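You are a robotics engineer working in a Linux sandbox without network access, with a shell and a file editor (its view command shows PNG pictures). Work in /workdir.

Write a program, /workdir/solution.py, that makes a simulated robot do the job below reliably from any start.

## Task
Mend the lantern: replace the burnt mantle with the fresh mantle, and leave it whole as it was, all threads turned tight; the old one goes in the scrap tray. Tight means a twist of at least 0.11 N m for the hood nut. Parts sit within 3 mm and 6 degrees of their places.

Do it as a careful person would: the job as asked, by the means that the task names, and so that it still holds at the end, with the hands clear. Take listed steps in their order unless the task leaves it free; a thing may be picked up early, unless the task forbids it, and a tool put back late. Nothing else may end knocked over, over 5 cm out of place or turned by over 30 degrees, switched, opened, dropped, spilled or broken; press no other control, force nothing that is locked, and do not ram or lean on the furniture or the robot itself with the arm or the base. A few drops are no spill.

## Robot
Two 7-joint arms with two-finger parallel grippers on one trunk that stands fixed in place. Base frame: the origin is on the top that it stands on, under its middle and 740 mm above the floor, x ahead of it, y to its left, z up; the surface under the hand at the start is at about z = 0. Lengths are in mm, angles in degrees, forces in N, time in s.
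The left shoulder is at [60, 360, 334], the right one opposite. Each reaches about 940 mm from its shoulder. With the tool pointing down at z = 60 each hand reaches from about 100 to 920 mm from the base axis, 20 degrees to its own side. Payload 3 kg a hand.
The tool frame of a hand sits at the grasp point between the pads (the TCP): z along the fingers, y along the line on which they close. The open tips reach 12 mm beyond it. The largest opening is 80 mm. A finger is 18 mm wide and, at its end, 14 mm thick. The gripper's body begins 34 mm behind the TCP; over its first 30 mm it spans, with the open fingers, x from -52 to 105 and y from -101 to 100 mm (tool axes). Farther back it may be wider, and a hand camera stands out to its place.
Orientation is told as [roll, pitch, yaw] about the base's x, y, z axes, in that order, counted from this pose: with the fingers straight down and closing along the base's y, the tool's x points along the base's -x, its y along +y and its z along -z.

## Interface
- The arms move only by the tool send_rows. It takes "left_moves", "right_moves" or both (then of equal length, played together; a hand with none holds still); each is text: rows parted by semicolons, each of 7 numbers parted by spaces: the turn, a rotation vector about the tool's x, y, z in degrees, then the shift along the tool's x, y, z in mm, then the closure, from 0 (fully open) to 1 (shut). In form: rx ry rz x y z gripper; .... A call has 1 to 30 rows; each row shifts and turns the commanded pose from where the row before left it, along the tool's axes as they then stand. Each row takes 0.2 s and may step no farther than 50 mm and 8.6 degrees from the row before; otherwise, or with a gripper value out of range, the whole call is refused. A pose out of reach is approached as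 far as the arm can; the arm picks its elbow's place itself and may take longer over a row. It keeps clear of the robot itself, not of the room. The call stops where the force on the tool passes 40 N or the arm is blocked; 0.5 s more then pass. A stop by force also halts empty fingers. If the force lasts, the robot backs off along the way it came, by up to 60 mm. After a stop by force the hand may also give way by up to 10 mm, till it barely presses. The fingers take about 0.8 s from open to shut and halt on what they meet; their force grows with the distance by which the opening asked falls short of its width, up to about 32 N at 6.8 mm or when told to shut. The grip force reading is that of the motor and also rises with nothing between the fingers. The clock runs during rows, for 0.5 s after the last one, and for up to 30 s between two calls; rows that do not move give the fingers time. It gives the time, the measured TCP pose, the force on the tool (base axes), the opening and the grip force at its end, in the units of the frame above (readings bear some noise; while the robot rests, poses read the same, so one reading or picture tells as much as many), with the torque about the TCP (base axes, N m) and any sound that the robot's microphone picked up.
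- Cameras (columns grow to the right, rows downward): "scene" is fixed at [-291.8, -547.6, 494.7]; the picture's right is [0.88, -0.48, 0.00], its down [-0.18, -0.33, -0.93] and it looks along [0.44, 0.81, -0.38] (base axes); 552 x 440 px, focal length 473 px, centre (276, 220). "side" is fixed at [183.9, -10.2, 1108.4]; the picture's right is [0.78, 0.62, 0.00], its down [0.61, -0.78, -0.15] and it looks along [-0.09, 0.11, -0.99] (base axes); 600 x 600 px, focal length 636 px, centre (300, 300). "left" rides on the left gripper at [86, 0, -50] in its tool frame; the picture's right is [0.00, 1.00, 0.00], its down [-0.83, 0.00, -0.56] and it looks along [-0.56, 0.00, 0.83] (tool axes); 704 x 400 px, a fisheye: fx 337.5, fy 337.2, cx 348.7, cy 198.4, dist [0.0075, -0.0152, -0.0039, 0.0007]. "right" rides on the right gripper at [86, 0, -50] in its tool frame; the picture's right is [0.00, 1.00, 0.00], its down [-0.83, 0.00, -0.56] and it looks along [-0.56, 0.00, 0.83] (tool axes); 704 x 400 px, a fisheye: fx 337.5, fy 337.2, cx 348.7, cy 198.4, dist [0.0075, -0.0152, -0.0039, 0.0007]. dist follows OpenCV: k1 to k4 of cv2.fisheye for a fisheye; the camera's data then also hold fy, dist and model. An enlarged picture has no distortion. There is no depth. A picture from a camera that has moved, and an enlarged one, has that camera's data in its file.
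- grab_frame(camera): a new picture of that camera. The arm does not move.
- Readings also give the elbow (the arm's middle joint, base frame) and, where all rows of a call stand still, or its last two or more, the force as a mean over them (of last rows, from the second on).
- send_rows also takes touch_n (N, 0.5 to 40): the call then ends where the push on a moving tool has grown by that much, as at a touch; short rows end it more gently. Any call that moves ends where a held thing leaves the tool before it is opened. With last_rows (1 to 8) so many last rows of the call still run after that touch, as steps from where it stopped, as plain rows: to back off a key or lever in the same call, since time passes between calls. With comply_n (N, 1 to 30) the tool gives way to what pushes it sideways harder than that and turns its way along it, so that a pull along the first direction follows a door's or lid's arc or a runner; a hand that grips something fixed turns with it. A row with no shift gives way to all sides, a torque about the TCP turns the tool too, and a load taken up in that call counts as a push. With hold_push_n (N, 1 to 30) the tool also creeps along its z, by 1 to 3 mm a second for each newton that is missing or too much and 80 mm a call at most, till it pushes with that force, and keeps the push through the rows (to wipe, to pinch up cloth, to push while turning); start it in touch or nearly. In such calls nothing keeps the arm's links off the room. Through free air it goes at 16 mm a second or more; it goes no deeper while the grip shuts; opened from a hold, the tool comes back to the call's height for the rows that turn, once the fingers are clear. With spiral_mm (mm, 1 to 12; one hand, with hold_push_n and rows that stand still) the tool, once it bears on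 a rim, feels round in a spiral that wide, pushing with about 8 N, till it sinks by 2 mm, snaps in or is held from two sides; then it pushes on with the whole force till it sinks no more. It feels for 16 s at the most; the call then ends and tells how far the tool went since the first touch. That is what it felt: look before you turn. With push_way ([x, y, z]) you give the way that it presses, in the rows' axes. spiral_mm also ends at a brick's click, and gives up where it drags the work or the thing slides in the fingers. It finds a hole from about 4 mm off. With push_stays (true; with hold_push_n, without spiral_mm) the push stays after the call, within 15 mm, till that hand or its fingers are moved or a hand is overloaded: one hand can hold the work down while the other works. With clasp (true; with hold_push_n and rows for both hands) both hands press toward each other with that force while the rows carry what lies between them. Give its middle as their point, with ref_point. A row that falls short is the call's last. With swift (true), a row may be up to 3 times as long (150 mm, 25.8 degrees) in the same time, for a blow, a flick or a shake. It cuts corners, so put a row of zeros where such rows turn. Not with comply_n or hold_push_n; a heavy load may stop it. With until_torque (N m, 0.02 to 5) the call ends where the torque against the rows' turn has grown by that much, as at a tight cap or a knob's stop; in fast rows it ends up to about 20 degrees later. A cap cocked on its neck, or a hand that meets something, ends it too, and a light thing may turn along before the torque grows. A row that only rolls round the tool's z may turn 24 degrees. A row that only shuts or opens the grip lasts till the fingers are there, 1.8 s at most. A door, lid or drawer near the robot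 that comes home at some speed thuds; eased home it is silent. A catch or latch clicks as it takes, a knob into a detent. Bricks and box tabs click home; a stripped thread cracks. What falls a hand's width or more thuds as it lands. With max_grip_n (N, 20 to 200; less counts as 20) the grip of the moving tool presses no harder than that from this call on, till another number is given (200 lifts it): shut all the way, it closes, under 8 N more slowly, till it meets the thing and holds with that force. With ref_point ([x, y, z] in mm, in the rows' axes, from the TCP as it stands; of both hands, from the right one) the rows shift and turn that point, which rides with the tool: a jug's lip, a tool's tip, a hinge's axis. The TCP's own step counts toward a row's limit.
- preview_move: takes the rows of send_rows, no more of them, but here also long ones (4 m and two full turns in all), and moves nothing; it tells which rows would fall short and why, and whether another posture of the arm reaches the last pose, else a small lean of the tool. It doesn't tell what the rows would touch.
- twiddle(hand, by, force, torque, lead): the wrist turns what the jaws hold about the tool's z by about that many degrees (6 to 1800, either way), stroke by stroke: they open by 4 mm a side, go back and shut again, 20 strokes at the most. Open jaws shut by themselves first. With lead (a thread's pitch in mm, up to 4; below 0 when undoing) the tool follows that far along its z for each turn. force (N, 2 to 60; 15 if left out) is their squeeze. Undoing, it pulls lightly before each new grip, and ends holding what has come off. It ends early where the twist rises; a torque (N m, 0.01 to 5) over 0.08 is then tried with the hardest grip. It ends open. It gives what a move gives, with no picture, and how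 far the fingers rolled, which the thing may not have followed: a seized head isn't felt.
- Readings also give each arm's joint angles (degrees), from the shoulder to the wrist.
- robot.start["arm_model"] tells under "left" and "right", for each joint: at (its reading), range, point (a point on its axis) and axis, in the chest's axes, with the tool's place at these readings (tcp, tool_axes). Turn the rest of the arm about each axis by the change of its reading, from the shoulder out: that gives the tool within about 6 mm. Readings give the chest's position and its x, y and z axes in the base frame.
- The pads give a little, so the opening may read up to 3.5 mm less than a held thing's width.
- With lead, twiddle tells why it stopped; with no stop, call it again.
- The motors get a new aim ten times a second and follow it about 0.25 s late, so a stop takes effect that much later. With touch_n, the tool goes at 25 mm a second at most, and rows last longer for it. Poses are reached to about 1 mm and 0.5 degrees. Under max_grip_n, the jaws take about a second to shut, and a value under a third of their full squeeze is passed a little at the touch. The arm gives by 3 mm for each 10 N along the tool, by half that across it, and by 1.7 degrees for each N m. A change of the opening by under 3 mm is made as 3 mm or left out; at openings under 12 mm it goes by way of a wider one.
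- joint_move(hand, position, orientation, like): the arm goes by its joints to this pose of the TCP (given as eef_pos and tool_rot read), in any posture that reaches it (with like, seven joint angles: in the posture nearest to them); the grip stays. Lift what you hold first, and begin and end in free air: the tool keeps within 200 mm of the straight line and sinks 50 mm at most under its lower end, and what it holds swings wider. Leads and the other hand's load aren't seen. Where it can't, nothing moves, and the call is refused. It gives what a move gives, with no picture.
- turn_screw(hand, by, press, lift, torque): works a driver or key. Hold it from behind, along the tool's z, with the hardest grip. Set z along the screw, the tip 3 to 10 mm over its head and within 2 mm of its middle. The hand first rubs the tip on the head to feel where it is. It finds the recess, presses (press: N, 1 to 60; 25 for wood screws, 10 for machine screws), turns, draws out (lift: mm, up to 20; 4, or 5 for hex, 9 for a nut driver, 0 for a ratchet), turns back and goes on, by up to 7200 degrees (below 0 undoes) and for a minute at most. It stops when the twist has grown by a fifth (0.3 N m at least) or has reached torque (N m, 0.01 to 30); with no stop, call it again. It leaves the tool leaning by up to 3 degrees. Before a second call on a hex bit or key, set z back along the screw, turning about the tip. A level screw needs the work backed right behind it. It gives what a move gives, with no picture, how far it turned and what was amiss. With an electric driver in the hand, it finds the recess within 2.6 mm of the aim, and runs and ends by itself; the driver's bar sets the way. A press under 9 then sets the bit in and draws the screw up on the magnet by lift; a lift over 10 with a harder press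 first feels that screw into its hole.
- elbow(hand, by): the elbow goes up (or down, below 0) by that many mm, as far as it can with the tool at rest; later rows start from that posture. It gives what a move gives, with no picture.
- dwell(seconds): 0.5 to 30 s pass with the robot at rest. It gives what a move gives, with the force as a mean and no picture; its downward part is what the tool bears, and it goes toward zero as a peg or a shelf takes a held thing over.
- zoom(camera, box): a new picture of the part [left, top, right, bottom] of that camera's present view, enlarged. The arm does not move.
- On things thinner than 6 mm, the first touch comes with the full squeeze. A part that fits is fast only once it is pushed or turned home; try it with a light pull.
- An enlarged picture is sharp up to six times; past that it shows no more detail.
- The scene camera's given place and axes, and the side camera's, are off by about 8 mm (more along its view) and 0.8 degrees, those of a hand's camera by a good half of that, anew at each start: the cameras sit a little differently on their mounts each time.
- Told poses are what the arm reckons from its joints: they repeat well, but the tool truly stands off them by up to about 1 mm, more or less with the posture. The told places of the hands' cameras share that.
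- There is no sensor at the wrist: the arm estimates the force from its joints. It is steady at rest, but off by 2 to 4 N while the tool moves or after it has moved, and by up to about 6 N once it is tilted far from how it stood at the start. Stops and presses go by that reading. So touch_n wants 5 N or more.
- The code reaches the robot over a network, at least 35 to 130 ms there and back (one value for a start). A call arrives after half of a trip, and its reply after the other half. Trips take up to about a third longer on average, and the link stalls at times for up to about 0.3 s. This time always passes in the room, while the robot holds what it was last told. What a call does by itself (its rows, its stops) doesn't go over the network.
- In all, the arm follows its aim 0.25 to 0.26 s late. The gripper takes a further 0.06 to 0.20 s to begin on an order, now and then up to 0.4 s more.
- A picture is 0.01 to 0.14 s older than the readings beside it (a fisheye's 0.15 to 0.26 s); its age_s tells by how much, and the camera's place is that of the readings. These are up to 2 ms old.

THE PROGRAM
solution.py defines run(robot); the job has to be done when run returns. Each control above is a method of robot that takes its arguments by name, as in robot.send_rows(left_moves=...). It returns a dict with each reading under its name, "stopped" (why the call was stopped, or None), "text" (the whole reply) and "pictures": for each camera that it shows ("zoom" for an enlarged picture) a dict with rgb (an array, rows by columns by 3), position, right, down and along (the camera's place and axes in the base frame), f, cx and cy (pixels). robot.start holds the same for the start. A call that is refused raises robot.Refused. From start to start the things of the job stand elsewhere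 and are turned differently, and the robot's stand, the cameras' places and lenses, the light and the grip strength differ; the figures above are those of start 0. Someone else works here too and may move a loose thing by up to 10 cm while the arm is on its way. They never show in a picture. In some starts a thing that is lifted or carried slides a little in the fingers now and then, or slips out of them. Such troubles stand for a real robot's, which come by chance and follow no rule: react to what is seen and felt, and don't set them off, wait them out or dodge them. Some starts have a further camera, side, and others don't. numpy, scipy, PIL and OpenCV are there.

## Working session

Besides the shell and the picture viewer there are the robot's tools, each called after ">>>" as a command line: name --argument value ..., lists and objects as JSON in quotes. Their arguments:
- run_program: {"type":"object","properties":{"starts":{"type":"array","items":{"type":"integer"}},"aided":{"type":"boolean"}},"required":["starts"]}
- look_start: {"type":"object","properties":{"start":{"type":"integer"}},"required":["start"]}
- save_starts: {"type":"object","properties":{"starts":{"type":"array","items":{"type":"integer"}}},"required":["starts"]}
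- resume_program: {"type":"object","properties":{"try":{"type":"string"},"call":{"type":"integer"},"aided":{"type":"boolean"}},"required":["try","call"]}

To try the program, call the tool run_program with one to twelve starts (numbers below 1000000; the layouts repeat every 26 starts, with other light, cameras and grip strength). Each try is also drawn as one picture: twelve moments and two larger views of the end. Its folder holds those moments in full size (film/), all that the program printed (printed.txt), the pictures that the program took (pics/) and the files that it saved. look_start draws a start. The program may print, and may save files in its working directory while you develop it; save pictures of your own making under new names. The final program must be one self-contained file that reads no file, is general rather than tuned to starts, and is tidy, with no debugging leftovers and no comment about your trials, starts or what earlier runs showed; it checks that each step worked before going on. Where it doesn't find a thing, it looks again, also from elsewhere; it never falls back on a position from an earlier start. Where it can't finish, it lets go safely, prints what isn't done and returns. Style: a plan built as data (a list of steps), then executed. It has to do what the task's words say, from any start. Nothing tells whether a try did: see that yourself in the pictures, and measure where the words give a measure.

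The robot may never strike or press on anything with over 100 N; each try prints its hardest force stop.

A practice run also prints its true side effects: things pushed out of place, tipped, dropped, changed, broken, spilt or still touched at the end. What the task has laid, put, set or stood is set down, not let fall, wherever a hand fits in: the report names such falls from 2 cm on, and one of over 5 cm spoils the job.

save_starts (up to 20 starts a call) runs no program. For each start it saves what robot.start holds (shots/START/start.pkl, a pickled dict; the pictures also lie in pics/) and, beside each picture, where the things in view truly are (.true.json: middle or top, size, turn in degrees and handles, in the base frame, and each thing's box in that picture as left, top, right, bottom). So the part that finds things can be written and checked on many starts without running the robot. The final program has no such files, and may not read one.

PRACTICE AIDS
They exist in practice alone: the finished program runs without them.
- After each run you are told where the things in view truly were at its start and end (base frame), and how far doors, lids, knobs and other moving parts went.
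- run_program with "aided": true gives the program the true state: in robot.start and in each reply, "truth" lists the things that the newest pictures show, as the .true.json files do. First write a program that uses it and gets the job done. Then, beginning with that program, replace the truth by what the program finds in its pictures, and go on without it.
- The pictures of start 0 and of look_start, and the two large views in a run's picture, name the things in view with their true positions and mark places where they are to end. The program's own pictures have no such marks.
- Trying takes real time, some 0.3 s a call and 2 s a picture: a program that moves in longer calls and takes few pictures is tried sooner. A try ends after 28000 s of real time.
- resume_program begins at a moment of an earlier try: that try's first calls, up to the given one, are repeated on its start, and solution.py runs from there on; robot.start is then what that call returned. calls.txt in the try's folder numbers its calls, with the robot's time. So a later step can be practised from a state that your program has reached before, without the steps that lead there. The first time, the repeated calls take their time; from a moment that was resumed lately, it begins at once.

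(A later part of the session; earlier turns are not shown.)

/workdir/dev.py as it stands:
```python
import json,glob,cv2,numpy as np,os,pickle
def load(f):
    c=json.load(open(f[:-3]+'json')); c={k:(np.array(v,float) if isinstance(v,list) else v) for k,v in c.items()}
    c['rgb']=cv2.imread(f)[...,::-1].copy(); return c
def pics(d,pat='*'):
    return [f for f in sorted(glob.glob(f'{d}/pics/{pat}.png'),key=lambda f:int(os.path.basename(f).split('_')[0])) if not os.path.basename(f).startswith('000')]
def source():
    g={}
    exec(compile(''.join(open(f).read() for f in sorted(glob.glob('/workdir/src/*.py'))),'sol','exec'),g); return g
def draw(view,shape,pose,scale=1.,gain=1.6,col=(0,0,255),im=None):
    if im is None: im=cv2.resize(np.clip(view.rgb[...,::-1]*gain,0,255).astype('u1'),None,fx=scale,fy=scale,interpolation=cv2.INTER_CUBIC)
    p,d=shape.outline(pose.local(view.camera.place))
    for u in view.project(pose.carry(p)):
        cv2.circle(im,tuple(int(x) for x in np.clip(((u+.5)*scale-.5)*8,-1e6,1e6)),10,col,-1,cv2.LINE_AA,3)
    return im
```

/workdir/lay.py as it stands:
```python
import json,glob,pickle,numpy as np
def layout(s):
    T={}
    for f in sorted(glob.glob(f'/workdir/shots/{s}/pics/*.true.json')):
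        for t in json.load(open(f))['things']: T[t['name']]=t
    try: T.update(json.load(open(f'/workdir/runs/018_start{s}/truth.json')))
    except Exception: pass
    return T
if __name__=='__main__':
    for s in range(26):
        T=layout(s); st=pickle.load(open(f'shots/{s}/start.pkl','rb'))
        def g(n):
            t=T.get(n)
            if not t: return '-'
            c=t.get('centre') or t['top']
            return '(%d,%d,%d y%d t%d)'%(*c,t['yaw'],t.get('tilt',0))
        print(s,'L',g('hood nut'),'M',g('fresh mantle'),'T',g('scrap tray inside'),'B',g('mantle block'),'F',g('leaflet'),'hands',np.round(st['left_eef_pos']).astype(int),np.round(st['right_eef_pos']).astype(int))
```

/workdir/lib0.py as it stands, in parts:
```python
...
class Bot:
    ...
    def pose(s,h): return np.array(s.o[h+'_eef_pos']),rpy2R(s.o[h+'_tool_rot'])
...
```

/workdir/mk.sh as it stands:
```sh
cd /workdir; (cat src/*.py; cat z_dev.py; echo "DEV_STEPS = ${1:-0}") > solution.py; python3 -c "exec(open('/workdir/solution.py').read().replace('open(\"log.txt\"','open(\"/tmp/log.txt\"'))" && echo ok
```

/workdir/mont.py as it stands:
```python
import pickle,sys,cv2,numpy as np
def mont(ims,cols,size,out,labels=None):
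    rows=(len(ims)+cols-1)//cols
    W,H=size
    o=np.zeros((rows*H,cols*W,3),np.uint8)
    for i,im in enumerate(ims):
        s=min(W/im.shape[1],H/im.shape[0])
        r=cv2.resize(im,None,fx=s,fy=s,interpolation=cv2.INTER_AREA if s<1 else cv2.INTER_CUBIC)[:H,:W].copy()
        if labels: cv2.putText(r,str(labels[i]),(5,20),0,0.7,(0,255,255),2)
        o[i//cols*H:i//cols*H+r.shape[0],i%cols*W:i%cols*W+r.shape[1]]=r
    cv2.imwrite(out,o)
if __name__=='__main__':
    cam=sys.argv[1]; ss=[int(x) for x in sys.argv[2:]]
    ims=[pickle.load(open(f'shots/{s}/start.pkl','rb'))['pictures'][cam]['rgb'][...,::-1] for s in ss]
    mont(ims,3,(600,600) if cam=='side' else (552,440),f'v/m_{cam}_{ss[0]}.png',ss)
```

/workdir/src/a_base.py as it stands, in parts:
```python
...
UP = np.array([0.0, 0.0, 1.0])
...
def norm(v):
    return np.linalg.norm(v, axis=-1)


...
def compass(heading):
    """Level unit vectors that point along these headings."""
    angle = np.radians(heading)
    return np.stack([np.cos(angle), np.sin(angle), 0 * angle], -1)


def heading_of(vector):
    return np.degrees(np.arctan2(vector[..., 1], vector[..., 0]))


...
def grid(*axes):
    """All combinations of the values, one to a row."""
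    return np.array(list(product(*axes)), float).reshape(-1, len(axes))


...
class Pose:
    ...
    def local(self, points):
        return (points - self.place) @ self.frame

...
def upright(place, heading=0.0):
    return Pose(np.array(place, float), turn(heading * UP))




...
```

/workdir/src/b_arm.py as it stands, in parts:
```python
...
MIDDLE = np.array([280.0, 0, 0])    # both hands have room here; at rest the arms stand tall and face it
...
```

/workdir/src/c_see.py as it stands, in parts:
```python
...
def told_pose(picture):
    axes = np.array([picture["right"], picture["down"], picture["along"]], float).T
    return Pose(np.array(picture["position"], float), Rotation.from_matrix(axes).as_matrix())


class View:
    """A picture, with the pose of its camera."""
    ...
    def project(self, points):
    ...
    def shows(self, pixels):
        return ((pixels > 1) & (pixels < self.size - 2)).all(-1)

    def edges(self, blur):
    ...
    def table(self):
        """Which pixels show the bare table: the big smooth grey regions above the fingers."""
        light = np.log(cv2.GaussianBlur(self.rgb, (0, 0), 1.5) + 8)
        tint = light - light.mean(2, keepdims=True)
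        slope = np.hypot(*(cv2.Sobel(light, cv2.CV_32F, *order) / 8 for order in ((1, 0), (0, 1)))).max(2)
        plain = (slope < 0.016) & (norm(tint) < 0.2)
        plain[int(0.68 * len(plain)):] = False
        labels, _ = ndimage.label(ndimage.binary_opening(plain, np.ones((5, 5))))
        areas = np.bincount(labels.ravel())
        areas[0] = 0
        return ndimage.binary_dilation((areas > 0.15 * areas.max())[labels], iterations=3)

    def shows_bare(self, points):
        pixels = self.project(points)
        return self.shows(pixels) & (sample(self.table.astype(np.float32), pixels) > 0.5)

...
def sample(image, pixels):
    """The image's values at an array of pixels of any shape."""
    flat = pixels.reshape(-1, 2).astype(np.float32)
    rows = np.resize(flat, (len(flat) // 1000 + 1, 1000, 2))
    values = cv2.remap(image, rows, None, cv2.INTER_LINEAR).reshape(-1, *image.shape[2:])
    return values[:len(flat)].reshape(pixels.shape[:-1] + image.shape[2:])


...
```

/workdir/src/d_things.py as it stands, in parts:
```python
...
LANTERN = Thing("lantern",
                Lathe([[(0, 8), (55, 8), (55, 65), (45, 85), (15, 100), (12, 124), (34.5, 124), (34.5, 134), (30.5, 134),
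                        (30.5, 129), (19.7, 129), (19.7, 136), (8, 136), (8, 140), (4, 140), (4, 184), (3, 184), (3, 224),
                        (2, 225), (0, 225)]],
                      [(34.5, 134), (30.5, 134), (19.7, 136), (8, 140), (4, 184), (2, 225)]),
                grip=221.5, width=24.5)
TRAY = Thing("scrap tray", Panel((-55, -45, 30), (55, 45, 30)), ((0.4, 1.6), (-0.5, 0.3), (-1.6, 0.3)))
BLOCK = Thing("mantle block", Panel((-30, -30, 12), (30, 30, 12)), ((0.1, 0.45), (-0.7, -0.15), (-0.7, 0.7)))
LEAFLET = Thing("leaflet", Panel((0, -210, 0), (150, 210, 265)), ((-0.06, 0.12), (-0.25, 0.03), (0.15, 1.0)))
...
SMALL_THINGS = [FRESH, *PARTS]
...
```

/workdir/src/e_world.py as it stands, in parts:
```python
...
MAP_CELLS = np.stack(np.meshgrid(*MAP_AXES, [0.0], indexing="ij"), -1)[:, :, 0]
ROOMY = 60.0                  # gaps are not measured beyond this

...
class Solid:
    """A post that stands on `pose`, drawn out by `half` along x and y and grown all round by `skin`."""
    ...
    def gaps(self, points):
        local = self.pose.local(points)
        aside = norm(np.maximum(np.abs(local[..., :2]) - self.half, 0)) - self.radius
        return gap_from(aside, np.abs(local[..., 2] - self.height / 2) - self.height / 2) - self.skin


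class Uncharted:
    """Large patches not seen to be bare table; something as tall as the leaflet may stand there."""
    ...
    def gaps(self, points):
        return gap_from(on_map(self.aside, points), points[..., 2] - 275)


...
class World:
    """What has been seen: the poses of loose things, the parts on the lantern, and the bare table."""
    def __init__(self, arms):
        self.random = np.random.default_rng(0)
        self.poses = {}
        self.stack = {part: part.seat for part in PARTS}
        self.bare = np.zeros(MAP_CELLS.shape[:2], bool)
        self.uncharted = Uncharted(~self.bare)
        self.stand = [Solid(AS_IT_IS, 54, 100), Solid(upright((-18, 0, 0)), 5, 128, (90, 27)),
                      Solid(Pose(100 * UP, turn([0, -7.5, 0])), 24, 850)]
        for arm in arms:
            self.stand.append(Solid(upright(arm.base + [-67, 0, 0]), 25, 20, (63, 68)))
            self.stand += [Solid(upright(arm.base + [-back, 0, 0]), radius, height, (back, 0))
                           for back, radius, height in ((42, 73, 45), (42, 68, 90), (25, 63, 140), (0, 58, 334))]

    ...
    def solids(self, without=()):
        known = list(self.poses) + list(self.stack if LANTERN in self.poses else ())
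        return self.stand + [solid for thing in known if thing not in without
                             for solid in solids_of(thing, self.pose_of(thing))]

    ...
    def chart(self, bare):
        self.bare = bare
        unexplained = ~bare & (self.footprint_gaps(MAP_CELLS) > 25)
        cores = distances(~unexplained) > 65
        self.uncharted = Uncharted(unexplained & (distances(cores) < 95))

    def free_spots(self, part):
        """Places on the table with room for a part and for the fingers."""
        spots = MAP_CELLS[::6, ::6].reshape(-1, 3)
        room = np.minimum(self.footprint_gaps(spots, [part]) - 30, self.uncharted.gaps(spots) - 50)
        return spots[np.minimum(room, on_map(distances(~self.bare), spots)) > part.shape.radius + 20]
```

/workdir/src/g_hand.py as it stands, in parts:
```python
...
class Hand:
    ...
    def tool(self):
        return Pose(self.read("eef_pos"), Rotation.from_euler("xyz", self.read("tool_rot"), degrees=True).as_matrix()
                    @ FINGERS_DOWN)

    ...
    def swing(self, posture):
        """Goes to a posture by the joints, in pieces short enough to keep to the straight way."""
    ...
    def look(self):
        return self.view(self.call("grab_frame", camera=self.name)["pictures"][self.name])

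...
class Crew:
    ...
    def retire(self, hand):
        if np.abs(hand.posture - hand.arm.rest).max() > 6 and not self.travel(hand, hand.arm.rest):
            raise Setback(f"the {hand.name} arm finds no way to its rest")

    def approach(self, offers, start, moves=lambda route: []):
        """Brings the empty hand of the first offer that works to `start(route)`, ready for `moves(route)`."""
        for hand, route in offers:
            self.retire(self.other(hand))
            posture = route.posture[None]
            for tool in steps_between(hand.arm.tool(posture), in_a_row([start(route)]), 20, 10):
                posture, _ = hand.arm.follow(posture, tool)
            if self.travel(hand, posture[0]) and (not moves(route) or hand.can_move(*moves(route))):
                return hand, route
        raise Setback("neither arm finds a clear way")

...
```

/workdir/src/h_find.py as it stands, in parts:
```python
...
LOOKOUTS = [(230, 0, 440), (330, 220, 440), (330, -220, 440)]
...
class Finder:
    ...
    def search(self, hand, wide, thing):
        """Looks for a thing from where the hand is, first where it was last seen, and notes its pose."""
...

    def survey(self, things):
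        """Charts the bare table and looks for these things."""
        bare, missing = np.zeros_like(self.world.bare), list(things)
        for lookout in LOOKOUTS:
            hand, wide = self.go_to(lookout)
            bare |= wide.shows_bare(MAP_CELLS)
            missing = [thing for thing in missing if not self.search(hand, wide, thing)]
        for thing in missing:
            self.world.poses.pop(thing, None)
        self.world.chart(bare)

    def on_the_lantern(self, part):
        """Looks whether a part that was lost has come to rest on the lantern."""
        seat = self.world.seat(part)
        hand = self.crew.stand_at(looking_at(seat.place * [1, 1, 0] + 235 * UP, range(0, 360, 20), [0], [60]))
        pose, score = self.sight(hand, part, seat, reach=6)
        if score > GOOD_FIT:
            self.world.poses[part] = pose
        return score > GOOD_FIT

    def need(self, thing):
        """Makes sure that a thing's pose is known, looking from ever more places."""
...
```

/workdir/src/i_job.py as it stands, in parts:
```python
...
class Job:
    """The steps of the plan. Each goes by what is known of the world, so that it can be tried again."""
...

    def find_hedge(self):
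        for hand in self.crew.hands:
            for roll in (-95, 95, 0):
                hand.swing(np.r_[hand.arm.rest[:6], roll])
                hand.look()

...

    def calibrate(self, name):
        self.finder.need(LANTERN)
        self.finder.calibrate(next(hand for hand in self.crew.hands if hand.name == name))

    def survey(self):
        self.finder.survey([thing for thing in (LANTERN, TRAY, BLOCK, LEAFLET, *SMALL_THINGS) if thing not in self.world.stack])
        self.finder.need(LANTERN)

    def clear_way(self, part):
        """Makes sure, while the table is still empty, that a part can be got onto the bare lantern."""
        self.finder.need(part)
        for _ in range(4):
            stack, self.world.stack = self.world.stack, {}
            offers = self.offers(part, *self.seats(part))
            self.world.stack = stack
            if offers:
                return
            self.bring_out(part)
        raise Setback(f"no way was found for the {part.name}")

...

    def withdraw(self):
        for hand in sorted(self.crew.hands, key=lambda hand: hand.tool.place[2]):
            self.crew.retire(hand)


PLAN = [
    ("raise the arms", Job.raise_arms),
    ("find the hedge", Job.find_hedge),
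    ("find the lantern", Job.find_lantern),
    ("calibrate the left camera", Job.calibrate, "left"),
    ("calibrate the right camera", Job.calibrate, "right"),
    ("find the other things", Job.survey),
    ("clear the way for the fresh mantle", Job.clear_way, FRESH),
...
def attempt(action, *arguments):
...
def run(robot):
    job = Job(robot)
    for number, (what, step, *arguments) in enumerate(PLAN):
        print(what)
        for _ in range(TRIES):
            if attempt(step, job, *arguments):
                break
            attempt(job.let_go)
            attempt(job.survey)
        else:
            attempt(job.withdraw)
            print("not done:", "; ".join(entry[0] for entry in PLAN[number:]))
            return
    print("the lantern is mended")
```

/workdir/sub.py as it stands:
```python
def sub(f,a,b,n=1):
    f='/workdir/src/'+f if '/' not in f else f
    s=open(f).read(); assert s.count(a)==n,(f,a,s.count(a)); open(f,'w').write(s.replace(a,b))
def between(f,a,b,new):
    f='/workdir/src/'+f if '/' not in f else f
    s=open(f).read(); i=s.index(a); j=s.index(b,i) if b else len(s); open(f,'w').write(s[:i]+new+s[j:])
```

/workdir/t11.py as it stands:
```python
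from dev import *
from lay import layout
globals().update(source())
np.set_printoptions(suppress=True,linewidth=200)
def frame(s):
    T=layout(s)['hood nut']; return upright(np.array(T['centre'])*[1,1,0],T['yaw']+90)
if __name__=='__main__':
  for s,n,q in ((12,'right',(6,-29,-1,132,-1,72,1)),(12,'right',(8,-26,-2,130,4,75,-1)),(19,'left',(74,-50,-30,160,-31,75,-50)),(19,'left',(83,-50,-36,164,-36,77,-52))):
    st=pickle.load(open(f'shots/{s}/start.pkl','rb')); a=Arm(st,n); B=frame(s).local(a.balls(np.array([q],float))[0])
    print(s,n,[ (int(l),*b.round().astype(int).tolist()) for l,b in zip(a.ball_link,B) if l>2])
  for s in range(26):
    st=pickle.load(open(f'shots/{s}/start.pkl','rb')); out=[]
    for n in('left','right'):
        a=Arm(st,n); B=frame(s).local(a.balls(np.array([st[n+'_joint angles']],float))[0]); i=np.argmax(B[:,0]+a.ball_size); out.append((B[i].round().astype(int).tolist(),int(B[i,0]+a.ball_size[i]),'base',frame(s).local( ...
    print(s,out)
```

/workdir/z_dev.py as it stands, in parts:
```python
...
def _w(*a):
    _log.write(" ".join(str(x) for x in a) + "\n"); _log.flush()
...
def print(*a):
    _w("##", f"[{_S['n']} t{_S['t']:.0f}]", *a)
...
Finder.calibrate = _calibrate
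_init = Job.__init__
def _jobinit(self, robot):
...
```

>>> run_program --starts '[30,31,34,38,45,43,44,40]' --aided true

```text
start 30: the program ran to its end; ended at 37 s after 18 calls; force stops 0; side effects: none; picture: runs/024_start30/film.png
truly, at the start (base frame, mm): fresh mantle middle [124.0, 184.0, 19.0], turned 54.0 degrees; lantern globe middle [170.0, 113.0, 157.0], turned -135.0 degrees; globe guard middle [170.0, 113.0, 158.0], turned -135.0 degrees; lantern hood middle [170.0, 113.0, 198.0], turned -135.0 degrees; hood nut middle [170.0, 113.0, 216.0], turned -135.0 degrees; burnt mantle middle [170.0, 113.0, 159.0], turned -135.0 degrees; scrap tray inside top [93.0, -116.0, 4.0], turned -145.0 degrees; leaflet middle [549.0, 77.0, 133.0], turned -132.0 degrees
truly, at the end (base frame, mm): fresh mantle middle [124.0, 184.0, 19.0], turned 54.0 degrees; lantern globe middle [170.0, 113.0, 157.0], turned -135.0 degrees; globe guard middle [170.0, 113.0, 158.0], turned -135.0 degrees; lantern hood middle [170.0, 113.0, 198.0], turned -135.0 degrees; hood nut middle [170.0, 113.0, 216.0], turned -135.0 degrees; burnt mantle middle [170.0, 113.0, 159.0], turned -135.0 degrees; scrap tray inside top [93.0, -116.0, 4.0], turned -145.0 degrees
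setbacks 0 ## [18 t36] the lantern is mended

start 31: the program ran to its end; ended at 38 s after 18 calls; force stops 0; side effects: none; picture: runs/024_start31/film.png
truly, at the start (base frame, mm): fresh mantle middle [217.0, -249.0, 19.0], turned -59.0 degrees; lantern globe middle [160.0, -100.0, 157.0], turned 90.0 degrees; globe guard middle [160.0, -100.0, 158.0], turned 90.0 degrees; lantern hood middle [160.0, -100.0, 198.0], turned 90.0 degrees; hood nut middle [160.0, -100.0, 216.0], turned 90.0 degrees; burnt mantle middle [160.0, -100.0, 159.0], turned 90.0 degrees; scrap tray inside top [164.0, 156.0, 4.0], turned 64.0 degrees
truly, at the end (base frame, mm): fresh mantle middle [217.0, -249.0, 19.0], turned -59.0 degrees; lantern globe middle [160.0, -100.0, 157.0], turned 90.0 degrees; globe guard middle [160.0, -100.0, 158.0], turned 90.0 degrees; lantern hood middle [160.0, -100.0, 198.0], turned 90.0 degrees; hood nut middle [160.0, -100.0, 216.0], turned 90.0 degrees; burnt mantle middle [160.0, -100.0, 159.0], turned 90.0 degrees; scrap tray inside top [164.0, 156.0, 4.0], turned 64.0 degrees
setbacks 0 ## [18 t38] the lantern is mended

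start 34: the program ran to its end; ended at 37 s after 19 calls; force stops 0; side effects: none; picture: runs/024_start34/film.png
truly, at the start (base frame, mm): fresh mantle middle [199.0, -296.0, 31.0], turned -108.0 degrees; lantern globe middle [110.0, -150.0, 157.0], turned 90.0 degrees; globe guard middle [110.0, -150.0, 158.0], turned 90.0 degrees; lantern hood middle [110.0, -150.0, 198.0], turned 90.0 degrees; hood nut middle [110.0, -150.0, 216.0], turned 90.0 degrees; burnt mantle middle [110.0, -150.0, 159.0], turned 90.0 degrees; scrap tray inside top [171.0, 101.0, 4.0], turned 119.0 degrees
truly, at the end (base frame, mm): fresh mantle middle [199.0, -296.0, 31.0], turned -108.0 degrees; lantern globe middle [110.0, -150.0, 157.0], turned 90.0 degrees; globe guard middle [110.0, -150.0, 158.0], turned 90.0 degrees; lantern hood middle [110.0, -150.0, 198.0], turned 90.0 degrees; hood nut middle [110.0, -150.0, 216.0], turned 90.0 degrees; burnt mantle middle [110.0, -150.0, 159.0], turned 90.0 degrees; scrap tray inside top [171.0, 101.0, 4.0], turned 119.0 degrees
setbacks 0 ## [19 t37] the lantern is mended

start 38: the program ran to its end; ended at 37 s after 18 calls; force stops 0; side effects: none; picture: runs/024_start38/film.png
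truly, at the start (base frame, mm): fresh mantle middle [153.0, 254.0, 19.0], turned -5.0 degrees; lantern globe middle [140.0, 0.0, 157.0], turned -90.0 degrees; globe guard middle [140.0, 0.0, 158.0], turned -90.0 degrees; lantern hood middle [140.0, 0.0, 198.0], turned -90.0 degrees; hood nut middle [140.0, 0.0, 216.0], turned -90.0 degrees; scrap tray inside top [20.0, -195.0, 4.0], turned -110.0 degrees; leaflet middle [552.0, 199.0, 133.0], turned -91.0 degrees
truly, at the end (base frame, mm): fresh mantle middle [153.0, 254.0, 19.0], turned -5.0 degrees; lantern globe middle [140.0, 0.0, 157.0], turned -90.0 degrees; globe guard middle [140.0, 0.0, 158.0], turned -90.0 degrees; lantern hood middle [140.0, 0.0, 198.0], turned -90.0 degrees; hood nut middle [140.0, 0.0, 216.0], turned -90.0 degrees; scrap tray inside top [20.0, -195.0, 4.0], turned -110.0 degrees
setbacks 0 ## [18 t37] the lantern is mended

start 45: the program ran to its end; ended at 36 s after 18 calls; force stops 0; side effects: none; picture: runs/024_start45/film.png
truly, at the start (base frame, mm): fresh mantle middle [164.0, 35.0, 12.0], turned -34.0 degrees; lantern globe middle [254.0, 170.0, 157.0], turned 45.0 degrees; globe guard middle [254.0, 170.0, 158.0], turned 45.0 degrees; lantern hood middle [254.0, 170.0, 198.0], turned 45.0 degrees; hood nut middle [254.0, 170.0, 216.0], turned 45.0 degrees; burnt mantle middle [254.0, 170.0, 159.0], turned 45.0 degrees; scrap tray inside top [409.0, 302.0, 4.0], turned 34.0 degrees; scrap tray middle [409.0, 302.0, 15.0], turned 34.0 degrees; lantern base middle [241.0, 183.0, 113.0], turned 45.0 degrees
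truly, at the end (base frame, mm): fresh mantle middle [164.0, 35.0, 12.0], turned -34.0 degrees; lantern globe middle [254.0, 170.0, 157.0], turned 45.0 degrees; globe guard middle [254.0, 170.0, 158.0], turned 45.0 degrees; lantern hood middle [254.0, 170.0, 198.0], turned 45.0 degrees; hood nut middle [254.0, 170.0, 216.0], turned 45.0 degrees; burnt mantle middle [254.0, 170.0, 159.0], turned 45.0 degrees; scrap tray inside top [409.0, 302.0, 4.0], turned 34.0 degrees
setbacks 0 ## [18 t36] the lantern is mended

start 43: the program ran to its end; ended at 36 s after 18 calls; force stops 0; side effects: none; picture: runs/024_start43/film.png
truly, at the start (base frame, mm): fresh mantle middle [209.0, 302.0, 19.0], turned -16.0 degrees; lantern globe middle [190.0, 50.0, 157.0], turned -90.0 degrees; globe guard middle [190.0, 50.0, 158.0], turned -90.0 degrees; lantern hood middle [190.0, 50.0, 198.0], turned -90.0 degrees; hood nut middle [190.0, 50.0, 216.0], turned -90.0 degrees; burnt mantle middle [190.0, 50.0, 159.0], turned -90.0 degrees; scrap tray inside top [211.0, -204.0, 4.0], turned -65.0 degrees; leaflet middle [540.0, 210.0, 133.0], turned -81.0 degrees
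truly, at the end (base frame, mm): fresh mantle middle [209.0, 302.0, 19.0], turned -16.0 degrees; lantern globe middle [190.0, 50.0, 157.0], turned -90.0 degrees; globe guard middle [190.0, 50.0, 158.0], turned -90.0 degrees; lantern hood middle [190.0, 50.0, 198.0], turned -90.0 degrees; hood nut middle [190.0, 50.0, 216.0], turned -90.0 degrees; burnt mantle middle [190.0, 50.0, 159.0], turned -90.0 degrees; scrap tray inside top [211.0, -204.0, 4.0], turned -65.0 degrees
setbacks 0 ## [18 t36] the lantern is mended

start 44: the program ran to its end; ended at 36 s after 18 calls; force stops 0; side effects: none; picture: runs/024_start44/film.png
truly, at the start (base frame, mm): fresh mantle middle [299.0, 343.0, 19.0], turned 46.0 degrees; lantern globe middle [240.0, 200.0, 157.0], turned -90.0 degrees; globe guard middle [240.0, 200.0, 158.0], turned -90.0 degrees; lantern hood middle [240.0, 200.0, 198.0], turned -90.0 degrees; hood nut middle [240.0, 200.0, 216.0], turned -90.0 degrees; burnt mantle middle [240.0, 200.0, 159.0], turned -90.0 degrees; scrap tray inside top [143.0, -46.0, 4.0], turned -54.0 degrees; leaflet middle [440.0, 604.0, 133.0], turned -101.0 degrees
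truly, at the end (base frame, mm): fresh mantle middle [299.0, 343.0, 19.0], turned 46.0 degrees; globe guard middle [240.0, 200.0, 158.0], turned -90.0 degrees; lantern hood middle [240.0, 200.0, 198.0], turned -90.0 degrees; hood nut middle [240.0, 200.0, 216.0], turned -90.0 degrees; scrap tray inside top [143.0, -46.0, 4.0], turned -54.0 degrees
setbacks 0 ## [18 t36] the lantern is mended

start 40: the program ran to its end; ended at 38 s after 18 calls; force stops 0; side effects: none; picture: runs/024_start40/film.png
truly, at the start (base frame, mm): fresh mantle middle [243.0, -217.0, 19.0], turned -72.0 degrees; lantern globe middle [160.0, 0.0, 157.0], turned 90.0 degrees; globe guard middle [160.0, 0.0, 158.0], turned 90.0 degrees; lantern hood middle [160.0, 0.0, 198.0], turned 90.0 degrees; hood nut middle [160.0, 0.0, 216.0], turned 90.0 degrees; burnt mantle middle [160.0, 0.0, 159.0], turned 90.0 degrees; scrap tray inside top [185.0, 201.0, 4.0], turned 104.0 degrees
truly, at the end (base frame, mm): fresh mantle middle [243.0, -217.0, 19.0], turned -72.0 degrees; lantern globe middle [160.0, 0.0, 157.0], turned 90.0 degrees; globe guard middle [160.0, 0.0, 158.0], turned 90.0 degrees; lantern hood middle [160.0, 0.0, 198.0], turned 90.0 degrees; hood nut middle [160.0, 0.0, 216.0], turned 90.0 degrees; burnt mantle middle [160.0, 0.0, 159.0], turned 90.0 degrees; scrap tray inside top [185.0, 201.0, 4.0], turned 104.0 degrees
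setbacks 0 ## [18 t38] the lantern is mended
```

```bash
cd /workdir; cat > t13.py <<'E'
from t11 import *
from mont import mont
C=grid(range(-1000,1001,10),range(-1000,1001,10),[0])
ims=[]; raw=[]
for s in (30,31,38,45):
    F=frame(s%26)
    for f in pics(f'runs/024_start{s}'):
        p=load(f); V=View(p,told_pose(p)); px=V.project(C); ok=V.shows(px)&(V.camera.local(C)[:,2]>50)&(px[:,1]<272)
        im=(sample(V.rgb,px)*ok[:,None]).reshape(201,201,3)[::-1,::-1,::-1]*1.5
        b=V.shows_bare(C).reshape(201,201)[::-1,::-1]; im[b]=im[b]*[1.3,1,.6]
        im[(np.abs(F.local(C)[:,0]-530)<5).reshape(201,201)[::-1,::-1]]=(0,0,255)
        ims.append(np.clip(im,0,255).astype('u1'))
mont(ims,6,(300,300),'v/a.png')
E
python3 t13.py; grep -v "^##" runs/024_start45/log.txt | head -9 | cut -c1-170
```

```text
1 left send_ t1 r1  (393.5,438.8,401.2) h180 t0 F (0.0,0.1,0.0) M (-0.07,-0.01,0.02) w79.9 q  
2 right send_ t3 r7  (347.0,-82.8,390.8) h180 t0 F (1.1,0.1,0.1) M (-0.08,0.19,0.17) w79.9 q  
3 left send_ t7 r17  (184.4,155.2,743.8) h121 t6 F (-1.1,1.0,-2.8) M (-0.28,-0.03,-0.05) w79.9 q  
4 left joint t9 r1  (184.6,155.0,803.7) h122 t6 F (0.7,0.0,-2.3) M (-0.18,0.11,0.00) w79.9 q (56,-12,2,48,1,150,-0) 
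5 right send_ t12 r14  (185.1,-155.9,744.2) h238 t6 F (0.4,0.6,0.1) M (-0.19,-0.01,0.14) w79.9 q  
6 right joint t14 r1  (185.6,-155.2,803.7) h238 t6 F (0.0,-0.9,0.4) M (0.12,-0.04,0.07) w79.9 q (55,-12,2,48,1,150,-1) 
7 left joint t17 r1  (184.7,155.4,804.1) h27 t6 F (0.6,-0.8,-1.7) M (0.23,0.16,-0.09) w79.9 q (62,-12,-2,48,-0,150,-94) 
8 left grab_frame 
9 left joint t22 r1  (184.8,154.9,803.9) h216 t6 F (-1.0,-0.7,-1.0) M (-0.02,-0.03,-0.06) w79.9 q (54,-12,3,48,0,150,94) 
```

View /workdir/v/a.png

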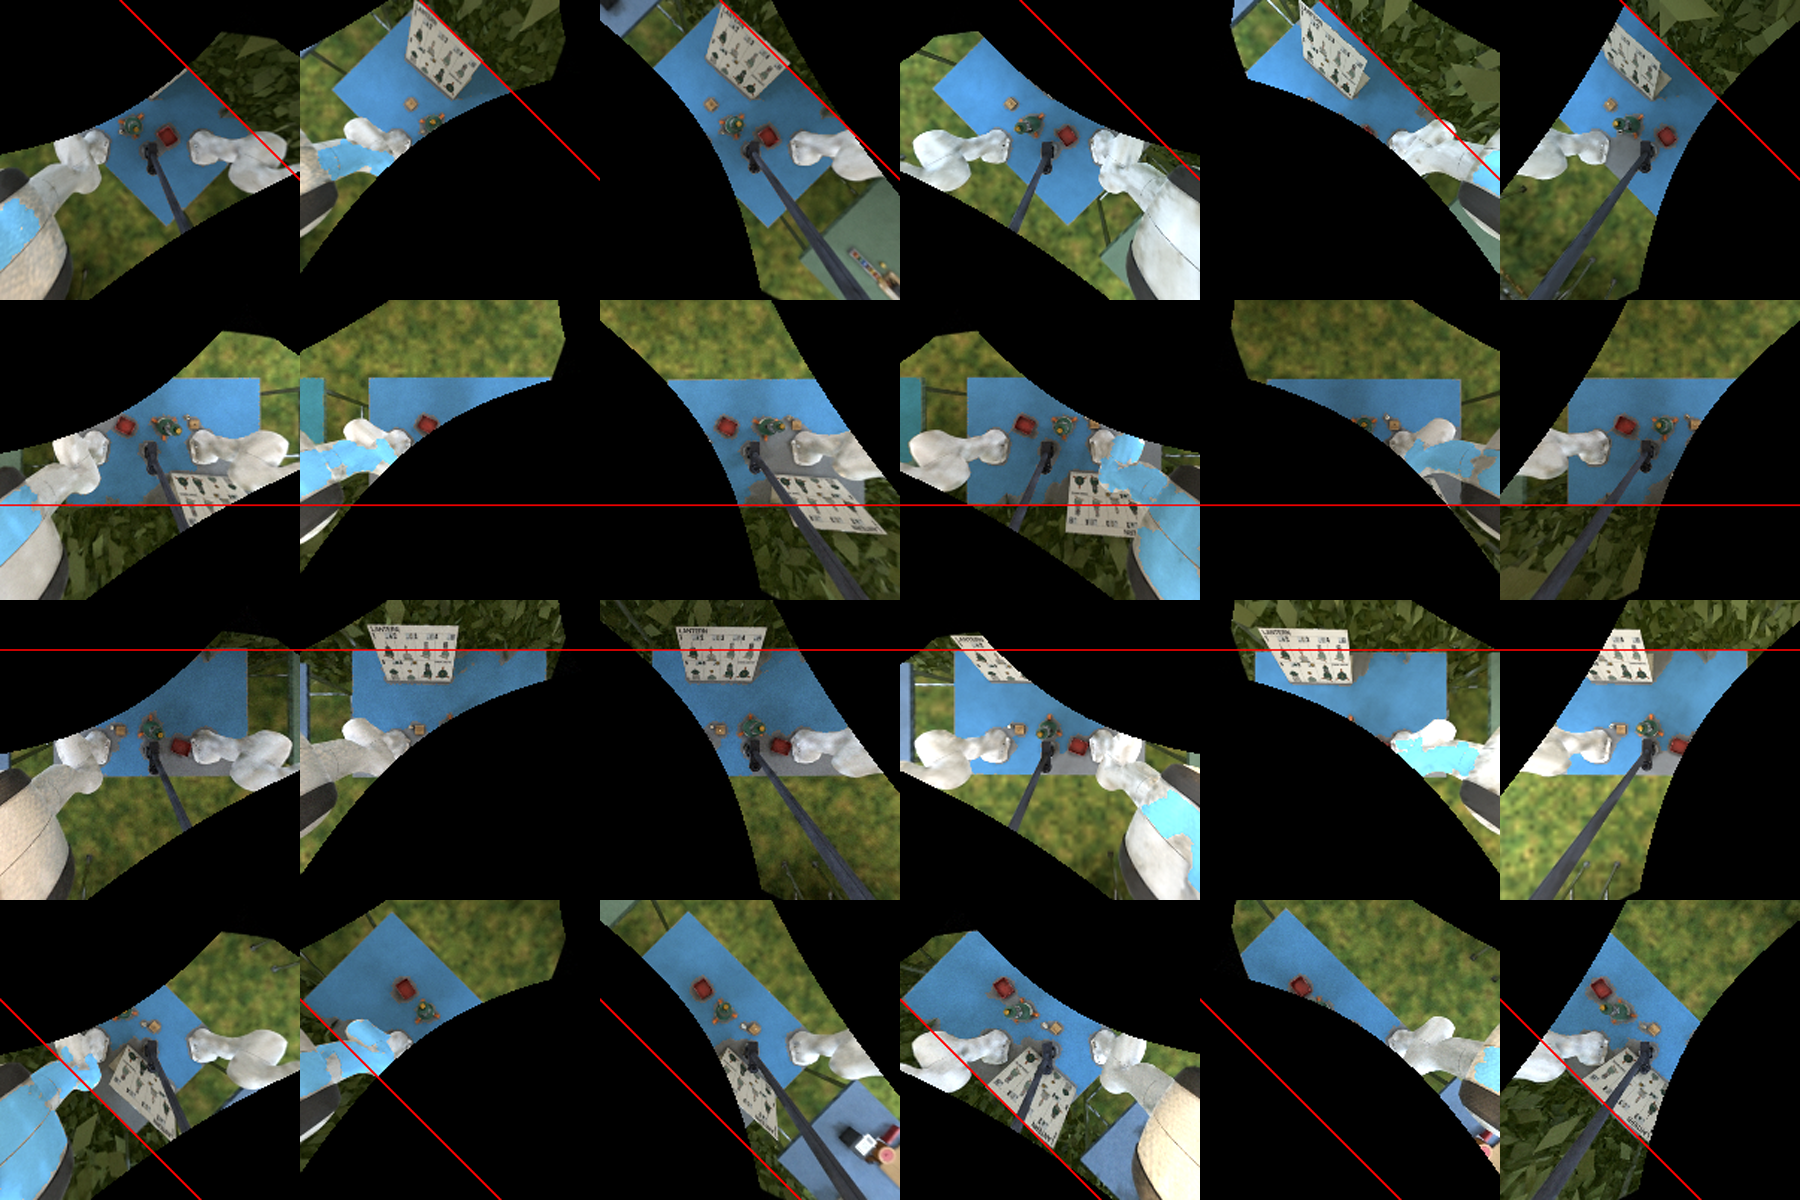

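```bash
cd /workdir; cat > t14.py <<'E'
from t11 import *
C=grid(range(-1000,1001,20),range(-1000,1001,20),[0])
for s in (30,31,34,38,40,43,44,45):
    F=frame(s%26); out=[]
    for f in pics(f'runs/024_start{s}')[2::3]+pics(f'runs/024_start{s}')[1::3]:
        p=load(f); V=View(p,told_pose(p)); px=V.project(C); ok=V.shows(px)&(px[:,1]<272)&(norm(px-[352,200])<340)
        col=sample(cv2.blur(V.colours,(9,9)),px); g=ok&(col[:,1]<-.25)&(col[:,0]<.05); x=F.local(C)[:,0]
        out.append(' '.join('%s%4d %5.2f %5.2f'%(n,m.sum(),*np.percentile(col[m,2],(15,85))) if m.sum()>20 else n+' '*16 for n,m in (('H',g&(x>550)),('L',g&(x<300)))))
    print(s,' | '.join(out))
E
python3 t14.py
```

```text
30 H 290 -1.40 -0.92 L 860 -0.74 -0.41 | H 951 -1.19 -0.40 L1582 -0.66 -0.25 | H 682 -1.45 -0.89 L 872 -0.69 -0.36 | H1406 -1.15 -0.44 L 238 -0.70 -0.17
31 H 856 -1.33 -0.76 L1431 -0.58 -0.32 | H1090 -1.19 -0.55 L1442 -0.50 -0.23 | H  51 -1.08 -0.51 L1933 -0.65 -0.40 | H  64 -1.24 -0.67 L2099 -0.75 -0.45
34 H 559 -1.28 -0.63 L1536 -0.52 -0.26 | H 989 -1.14 -0.67 L1618 -0.52 -0.26 | H  71 -1.38 -0.75 L2088 -0.68 -0.42 | H  54 -1.42 -0.76 L2155 -0.77 -0.47
38 H 680 -1.29 -0.68 L1535 -0.55 -0.26 | H 790 -1.25 -0.71 L1667 -0.43 -0.16 | H 812 -1.24 -0.61 L 409 -0.53 -0.24 | H 874 -1.28 -0.68 L 405 -0.76 -0.29
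40 H 977 -1.26 -0.73 L1455 -0.59 -0.31 | H1114 -1.25 -0.70 L1392 -0.52 -0.27 | H  79 -1.22 -0.77 L2026 -0.72 -0.46 | H  84 -1.41 -0.95 L2073 -0.73 -0.44
43 H 659 -1.24 -0.62 L1593 -0.56 -0.29 | H 659 -1.27 -0.70 L1681 -0.44 -0.15 | H 709 -1.32 -0.77 L 495 -0.58 -0.22 | H 706 -1.34 -0.82 L 460 -0.78 -0.26
44 H 595 -1.25 -0.78 L1787 -0.54 -0.22 | H 576 -1.20 -0.70 L1856 -0.52 -0.18 | H 657 -1.25 -0.81 L 376 -0.43 -0.07 | H 674 -1.26 -0.86 L 401 -0.77 -0.21
45 H                 L1663 -0.60 -0.30 | H1274 -1.35 -0.75 L1367 -0.64 -0.37 | H 234 -1.28 -0.74 L1415 -0.68 -0.36 | H                 L2125 -0.63 -0.35
```

```bash
cd /workdir; python3 - <<'E'
from sub import *
sub('c_see.py','''        return ((pixels > 1) & (pixels < self.size - 2)).all(-1)
''','''        return ((pixels > 1) & (pixels < self.size - 2)).all(-1)
''')
sub('e_world.py','''        self.uncharted = Uncharted(~self.bare)
''','''        self.uncharted = Uncharted(~self.bare)
        self.hedge = []
''')
sub('e_world.py','return self.stand + [solid for thing in known if thing not in without\n                             for solid',
    'return self.stand + self.hedge + [solid for thing in known if thing not in without\n                                          for solid')
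sub('e_world.py','''    def free_spots(self''','''    def place_hedge(self, views):
        """Finds the line beyond which the pictures show dark foliage rather than table or lawn."""
        cells, votes = grid(range(-1100, 1101, 15), range(-1100, 1101, 15), [0]), 0
        for view in views:
            pixels = view.project(cells)
            redness, blueness, brightness = sample(cv2.blur(view.colours, (5, 5)), pixels).T
            green = view.shows(pixels) & (blueness < -0.25) & (redness < 0.05)
            votes = votes + green * np.clip(-4 * (brightness + 0.65), -1, 1) - view.shows_bare(cells)
        lines = []
        for heading in range(360):
            along = cells @ compass(heading)
            order = np.argsort(-along)
            beyond = np.cumsum(votes[order])
            lines.append((beyond.max(), heading, along[order[np.argmax(beyond)]]))
        support, heading, distance = max(lines)
        middle = (distance - TWIGS + 1000) * compass(heading)
        self.hedge = [Solid(upright(middle, heading), 0, 3000, (1000, 3000))] if support > 150 else []

    def free_spots(self''')
sub('e_world.py','ROOMY = 60.0 ','TWIGS = 160.0                 # twigs stand out from the hedge by up to this much\nROOMY = 60.0 ')
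between('h_find.py','    def survey(self, things)','    def on_the_lantern','''    def survey(self, sights, things):
        """Looks for these things in the (hand, wide picture) pairs; gives the pictures."""
        views, missing = [], list(things)
        for hand, wide in sights:
            views.append(wide)
            missing = [thing for thing in missing if not self.search(hand, wide, thing)]
        return views, missing

    def overlook(self):
        """Charts the table, the hedge and the big things from where the arms rest."""
        def sights():
            for hand, roll in product(self.crew.hands, (45, -45, 0)):
                hand.swing(np.r_[hand.arm.rest[:6], roll])
                yield hand, hand.look()

        self.crew.withdraw()
        views, _ = self.survey(sights(), (LANTERN, LEAFLET, TRAY, BLOCK))
        self.world.place_hedge(views)
        self.world.chart(np.any([view.shows_bare(MAP_CELLS) for view in views], 0))

    def look_round(self):
        """Looks for all loose things from closer by, and forgets the small ones that are not seen."""
        things = [thing for thing in (LANTERN, TRAY, BLOCK, *SMALL_THINGS) if thing not in self.world.stack]
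        views, missing = self.survey(map(self.go_to, LOOKOUTS), things)
        for thing in set(missing).intersection(SMALL_THINGS):
            self.world.poses.pop(thing, None)
        self.world.chart(np.any([self.world.bare] + [view.shows_bare(MAP_CELLS) for view in views], 0))

''')
sub('g_hand.py','''    def approach(self''','''    def withdraw(self):
        for hand in sorted(self.hands, key=lambda hand: hand.tool.place[2]):
            self.retire(hand)

    def approach(self''')
between('i_job.py','    def find_hedge','    def calibrate','''    def overlook(self):
        self.finder.overlook()
        self.finder.need(LANTERN)

''')
between('i_job.py','    def survey(self)','    def clear_way','''    def look_round(self):
        self.finder.look_round()

''')
between('i_job.py','    def withdraw(self)','\n\nPLAN','''    def withdraw(self):
        self.crew.withdraw()
''')
sub('i_job.py','''    ("find the hedge", Job.find_hedge),
    ("find the lantern", Job.find_lantern),
''','''    ("look over the table", Job.overlook),
''')
sub('i_job.py','Job.survey','Job.look_round')
sub('i_job.py','''            attempt(job.survey)
''','''            attempt(job.overlook)
            attempt(job.look_round)
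''')
sub('h_find.py','< 520)','< 1.1 * wide.camera.place[2])')
E
cat > t14.py <<'E'
from t11 import *
import time
for s in (30,31,34,38,40,43,44,45):
    F=frame(s%26); V=[View(p,told_pose(p)) for p in map(load,pics(f'runs/024_start{s}'))]; out=[]
    for sel in (V,V[2::3]):
        w=World([]); t=time.time(); w.place_hedge(sel); h=w.hedge[0].pose
        out.append('%.0f %.0f  %.1fs'%(w.hedge[0].gaps(F.place+300*UP),heading_of(F.frame.T@h.frame[:,0]),time.time()-t))
    print(s,out)
E
python3 t14.py; ./mk.sh 5
```

```text
30 ['363 1  0.5s', '372 -0  0.2s']
31 ['348 1  0.5s', '297 4  0.2s']
34 ['359 1  0.5s', '329 1  0.2s']
38 ['337 1  0.5s', '337 1  0.2s']
40 ['336 2  0.5s', '283 5  0.2s']
43 ['332 1  0.5s', '319 1  0.2s']
44 ['360 0  0.5s', '356 -1  0.2s']
45 ['299 7  0.5s', '71 -11  0.2s']
ok
```

```bash
cd /workdir; python3 - <<'E'
from sub import *
between('e_world.py','    def place_hedge','    def free_spots','''    def place_hedge(self, views):
        """Finds the table's edge beyond which the pictures show dark foliage rather than lawn."""
        cells = grid(range(-1100, 1101, 10), range(-1100, 1101, 10), [0]).reshape(221, 221, 3)
        bare, foliage = np.zeros((2, 221, 221))
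        for view in views:
            pixels = view.project(cells)
            redness, blueness, brightness = np.moveaxis(sample(cv2.blur(view.colours, (5, 5)), pixels), 2, 0)
            green = view.shows(pixels) & (blueness < -0.25) & (redness < 0.05)
            foliage += green * np.clip(-4 * (brightness + 0.65), -1, 1)
            bare += view.shows_bare(cells) - 1.0 * green
        labels, _ = ndimage.label(ndimage.binary_opening(bare > 0, iterations=2))
        table = cells[labels == np.argmax(np.bincount(labels.ravel(), bare.ravel() > 0))]
        headings = cv2.minAreaRect(table[:, :2].astype(np.float32))[2] + np.arange(0, 360, 90)
        edges = [(heading, (table @ compass(heading)).max()) for heading in headings]
        support, heading, edge = max((foliage[cells @ compass(heading) > edge].sum(), heading, edge) for heading, edge in edges)
        middle = (edge - TWIGS + 1000) * compass(heading)
        self.hedge = [Solid(upright(middle, heading), 0, 3000, (1000, 3000))] if support > 300 else []

''')
E
python3 t14.py
```

```text
30 ['363 -1  0.4s', '365 -0  0.0s']
31 ['380 0  0.4s', '370 0  0.0s']
34 ['563 -2  0.4s', '370 0  0.0s']
38 ['365 -1  0.4s', '365 -1  0.0s']
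40 ['360 0  0.4s', '60 0  0.0s']
43 ['371 -1  0.4s', '360 -0  0.0s']
44 ['360 0  0.4s', '350 -0  0.0s']
45 ['812 0  0.4s', '272 1  0.0s']
```

```bash
cd /workdir; python3 - <<'E'
from sub import *
sub('c_see.py','''        labels, _ = ndimage.label(ndimage.binary_opening(plain, np.ones((5, 5))))
        areas = np.bincount(labels.ravel())
        areas[0] = 0
        return ndimage.binary_dilation((areas > 0.15 * areas.max())[labels], iterations=3)
''','''        plain, grey = ndimage.binary_opening(plain, np.ones((5, 5))), light.mean(2)
        middle = self.project(MIDDLE + grid(range(-200, 101, 10), range(-200, 201, 10), [0]))
        grey -= np.median(sample(grey, middle)[sample(plain.astype(np.float32), middle) > 0.9])
        labels, count = ndimage.label(plain)
        shades, areas = ndimage.median(grey, labels, range(count + 1)), np.bincount(labels.ravel())
        return ndimage.binary_dilation(plain & ((np.abs(np.add(shades, 0.2)) < 0.4) & (areas > 500))[labels], iterations=3)
''')
sub('c_see.py','the big smooth grey regions above the fingers','big smooth regions above the fingers, as grey as its middle')
E
python3 t14.py; python3 t13.py
```

```text
30 ['363 -1  0.6s', '365 -0  0.0s']
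31 ['370 0  0.6s', '370 0  0.0s']
34 ['370 0  0.6s', '370 0  0.0s']
38 ['365 -1  0.6s', '365 -1  0.0s']
40 ['360 0  0.6s', '60 0  0.0s']
43 ['360 -0  0.6s', '360 0  0.0s']
44 ['360 0  0.6s', '350 -0  0.0s']
45 ['359 0  0.6s', '274 0  0.0s']
```

View /workdir/v/a.png

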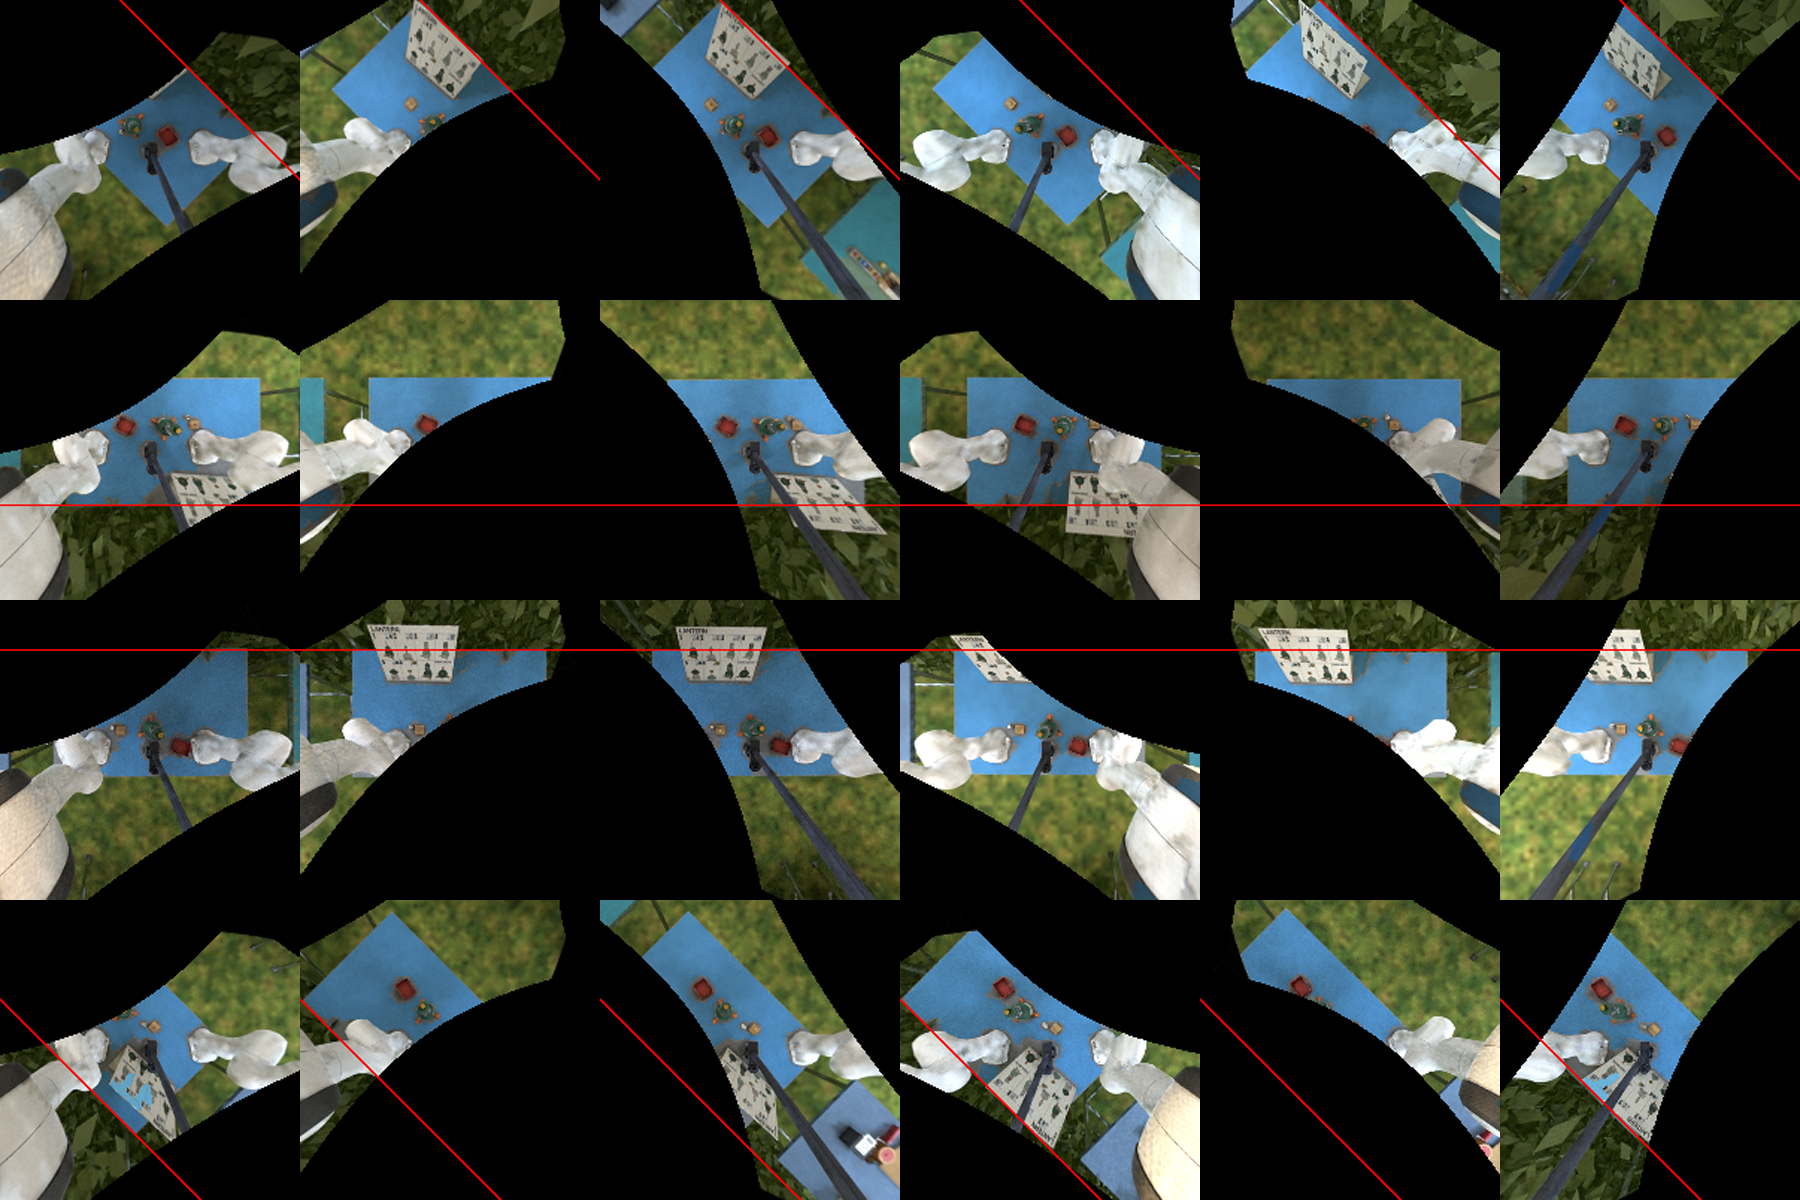

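```bash
cd /workdir; sed -i 's/(45, -45, 0)/(65, -65, 0)/' src/h_find.py; python3 - <<'E'
from sub import *
sub('/workdir/z_dev.py','_init = Job.__init__','''_ph = World.place_hedge
def _place_hedge(self, views):
    _ph(self, views); _w("## hedge", [("%.0f" % h.gaps(self.poses[LANTERN].place + 300 * UP), "%.0f" % heading_of(h.pose.frame[:, 0])) for h in self.hedge] if LANTERN in self.poses else "no lantern")
World.place_hedge = _place_hedge
_init = Job.__init__''')
E
./mk.sh 5
```

```text
ok
```

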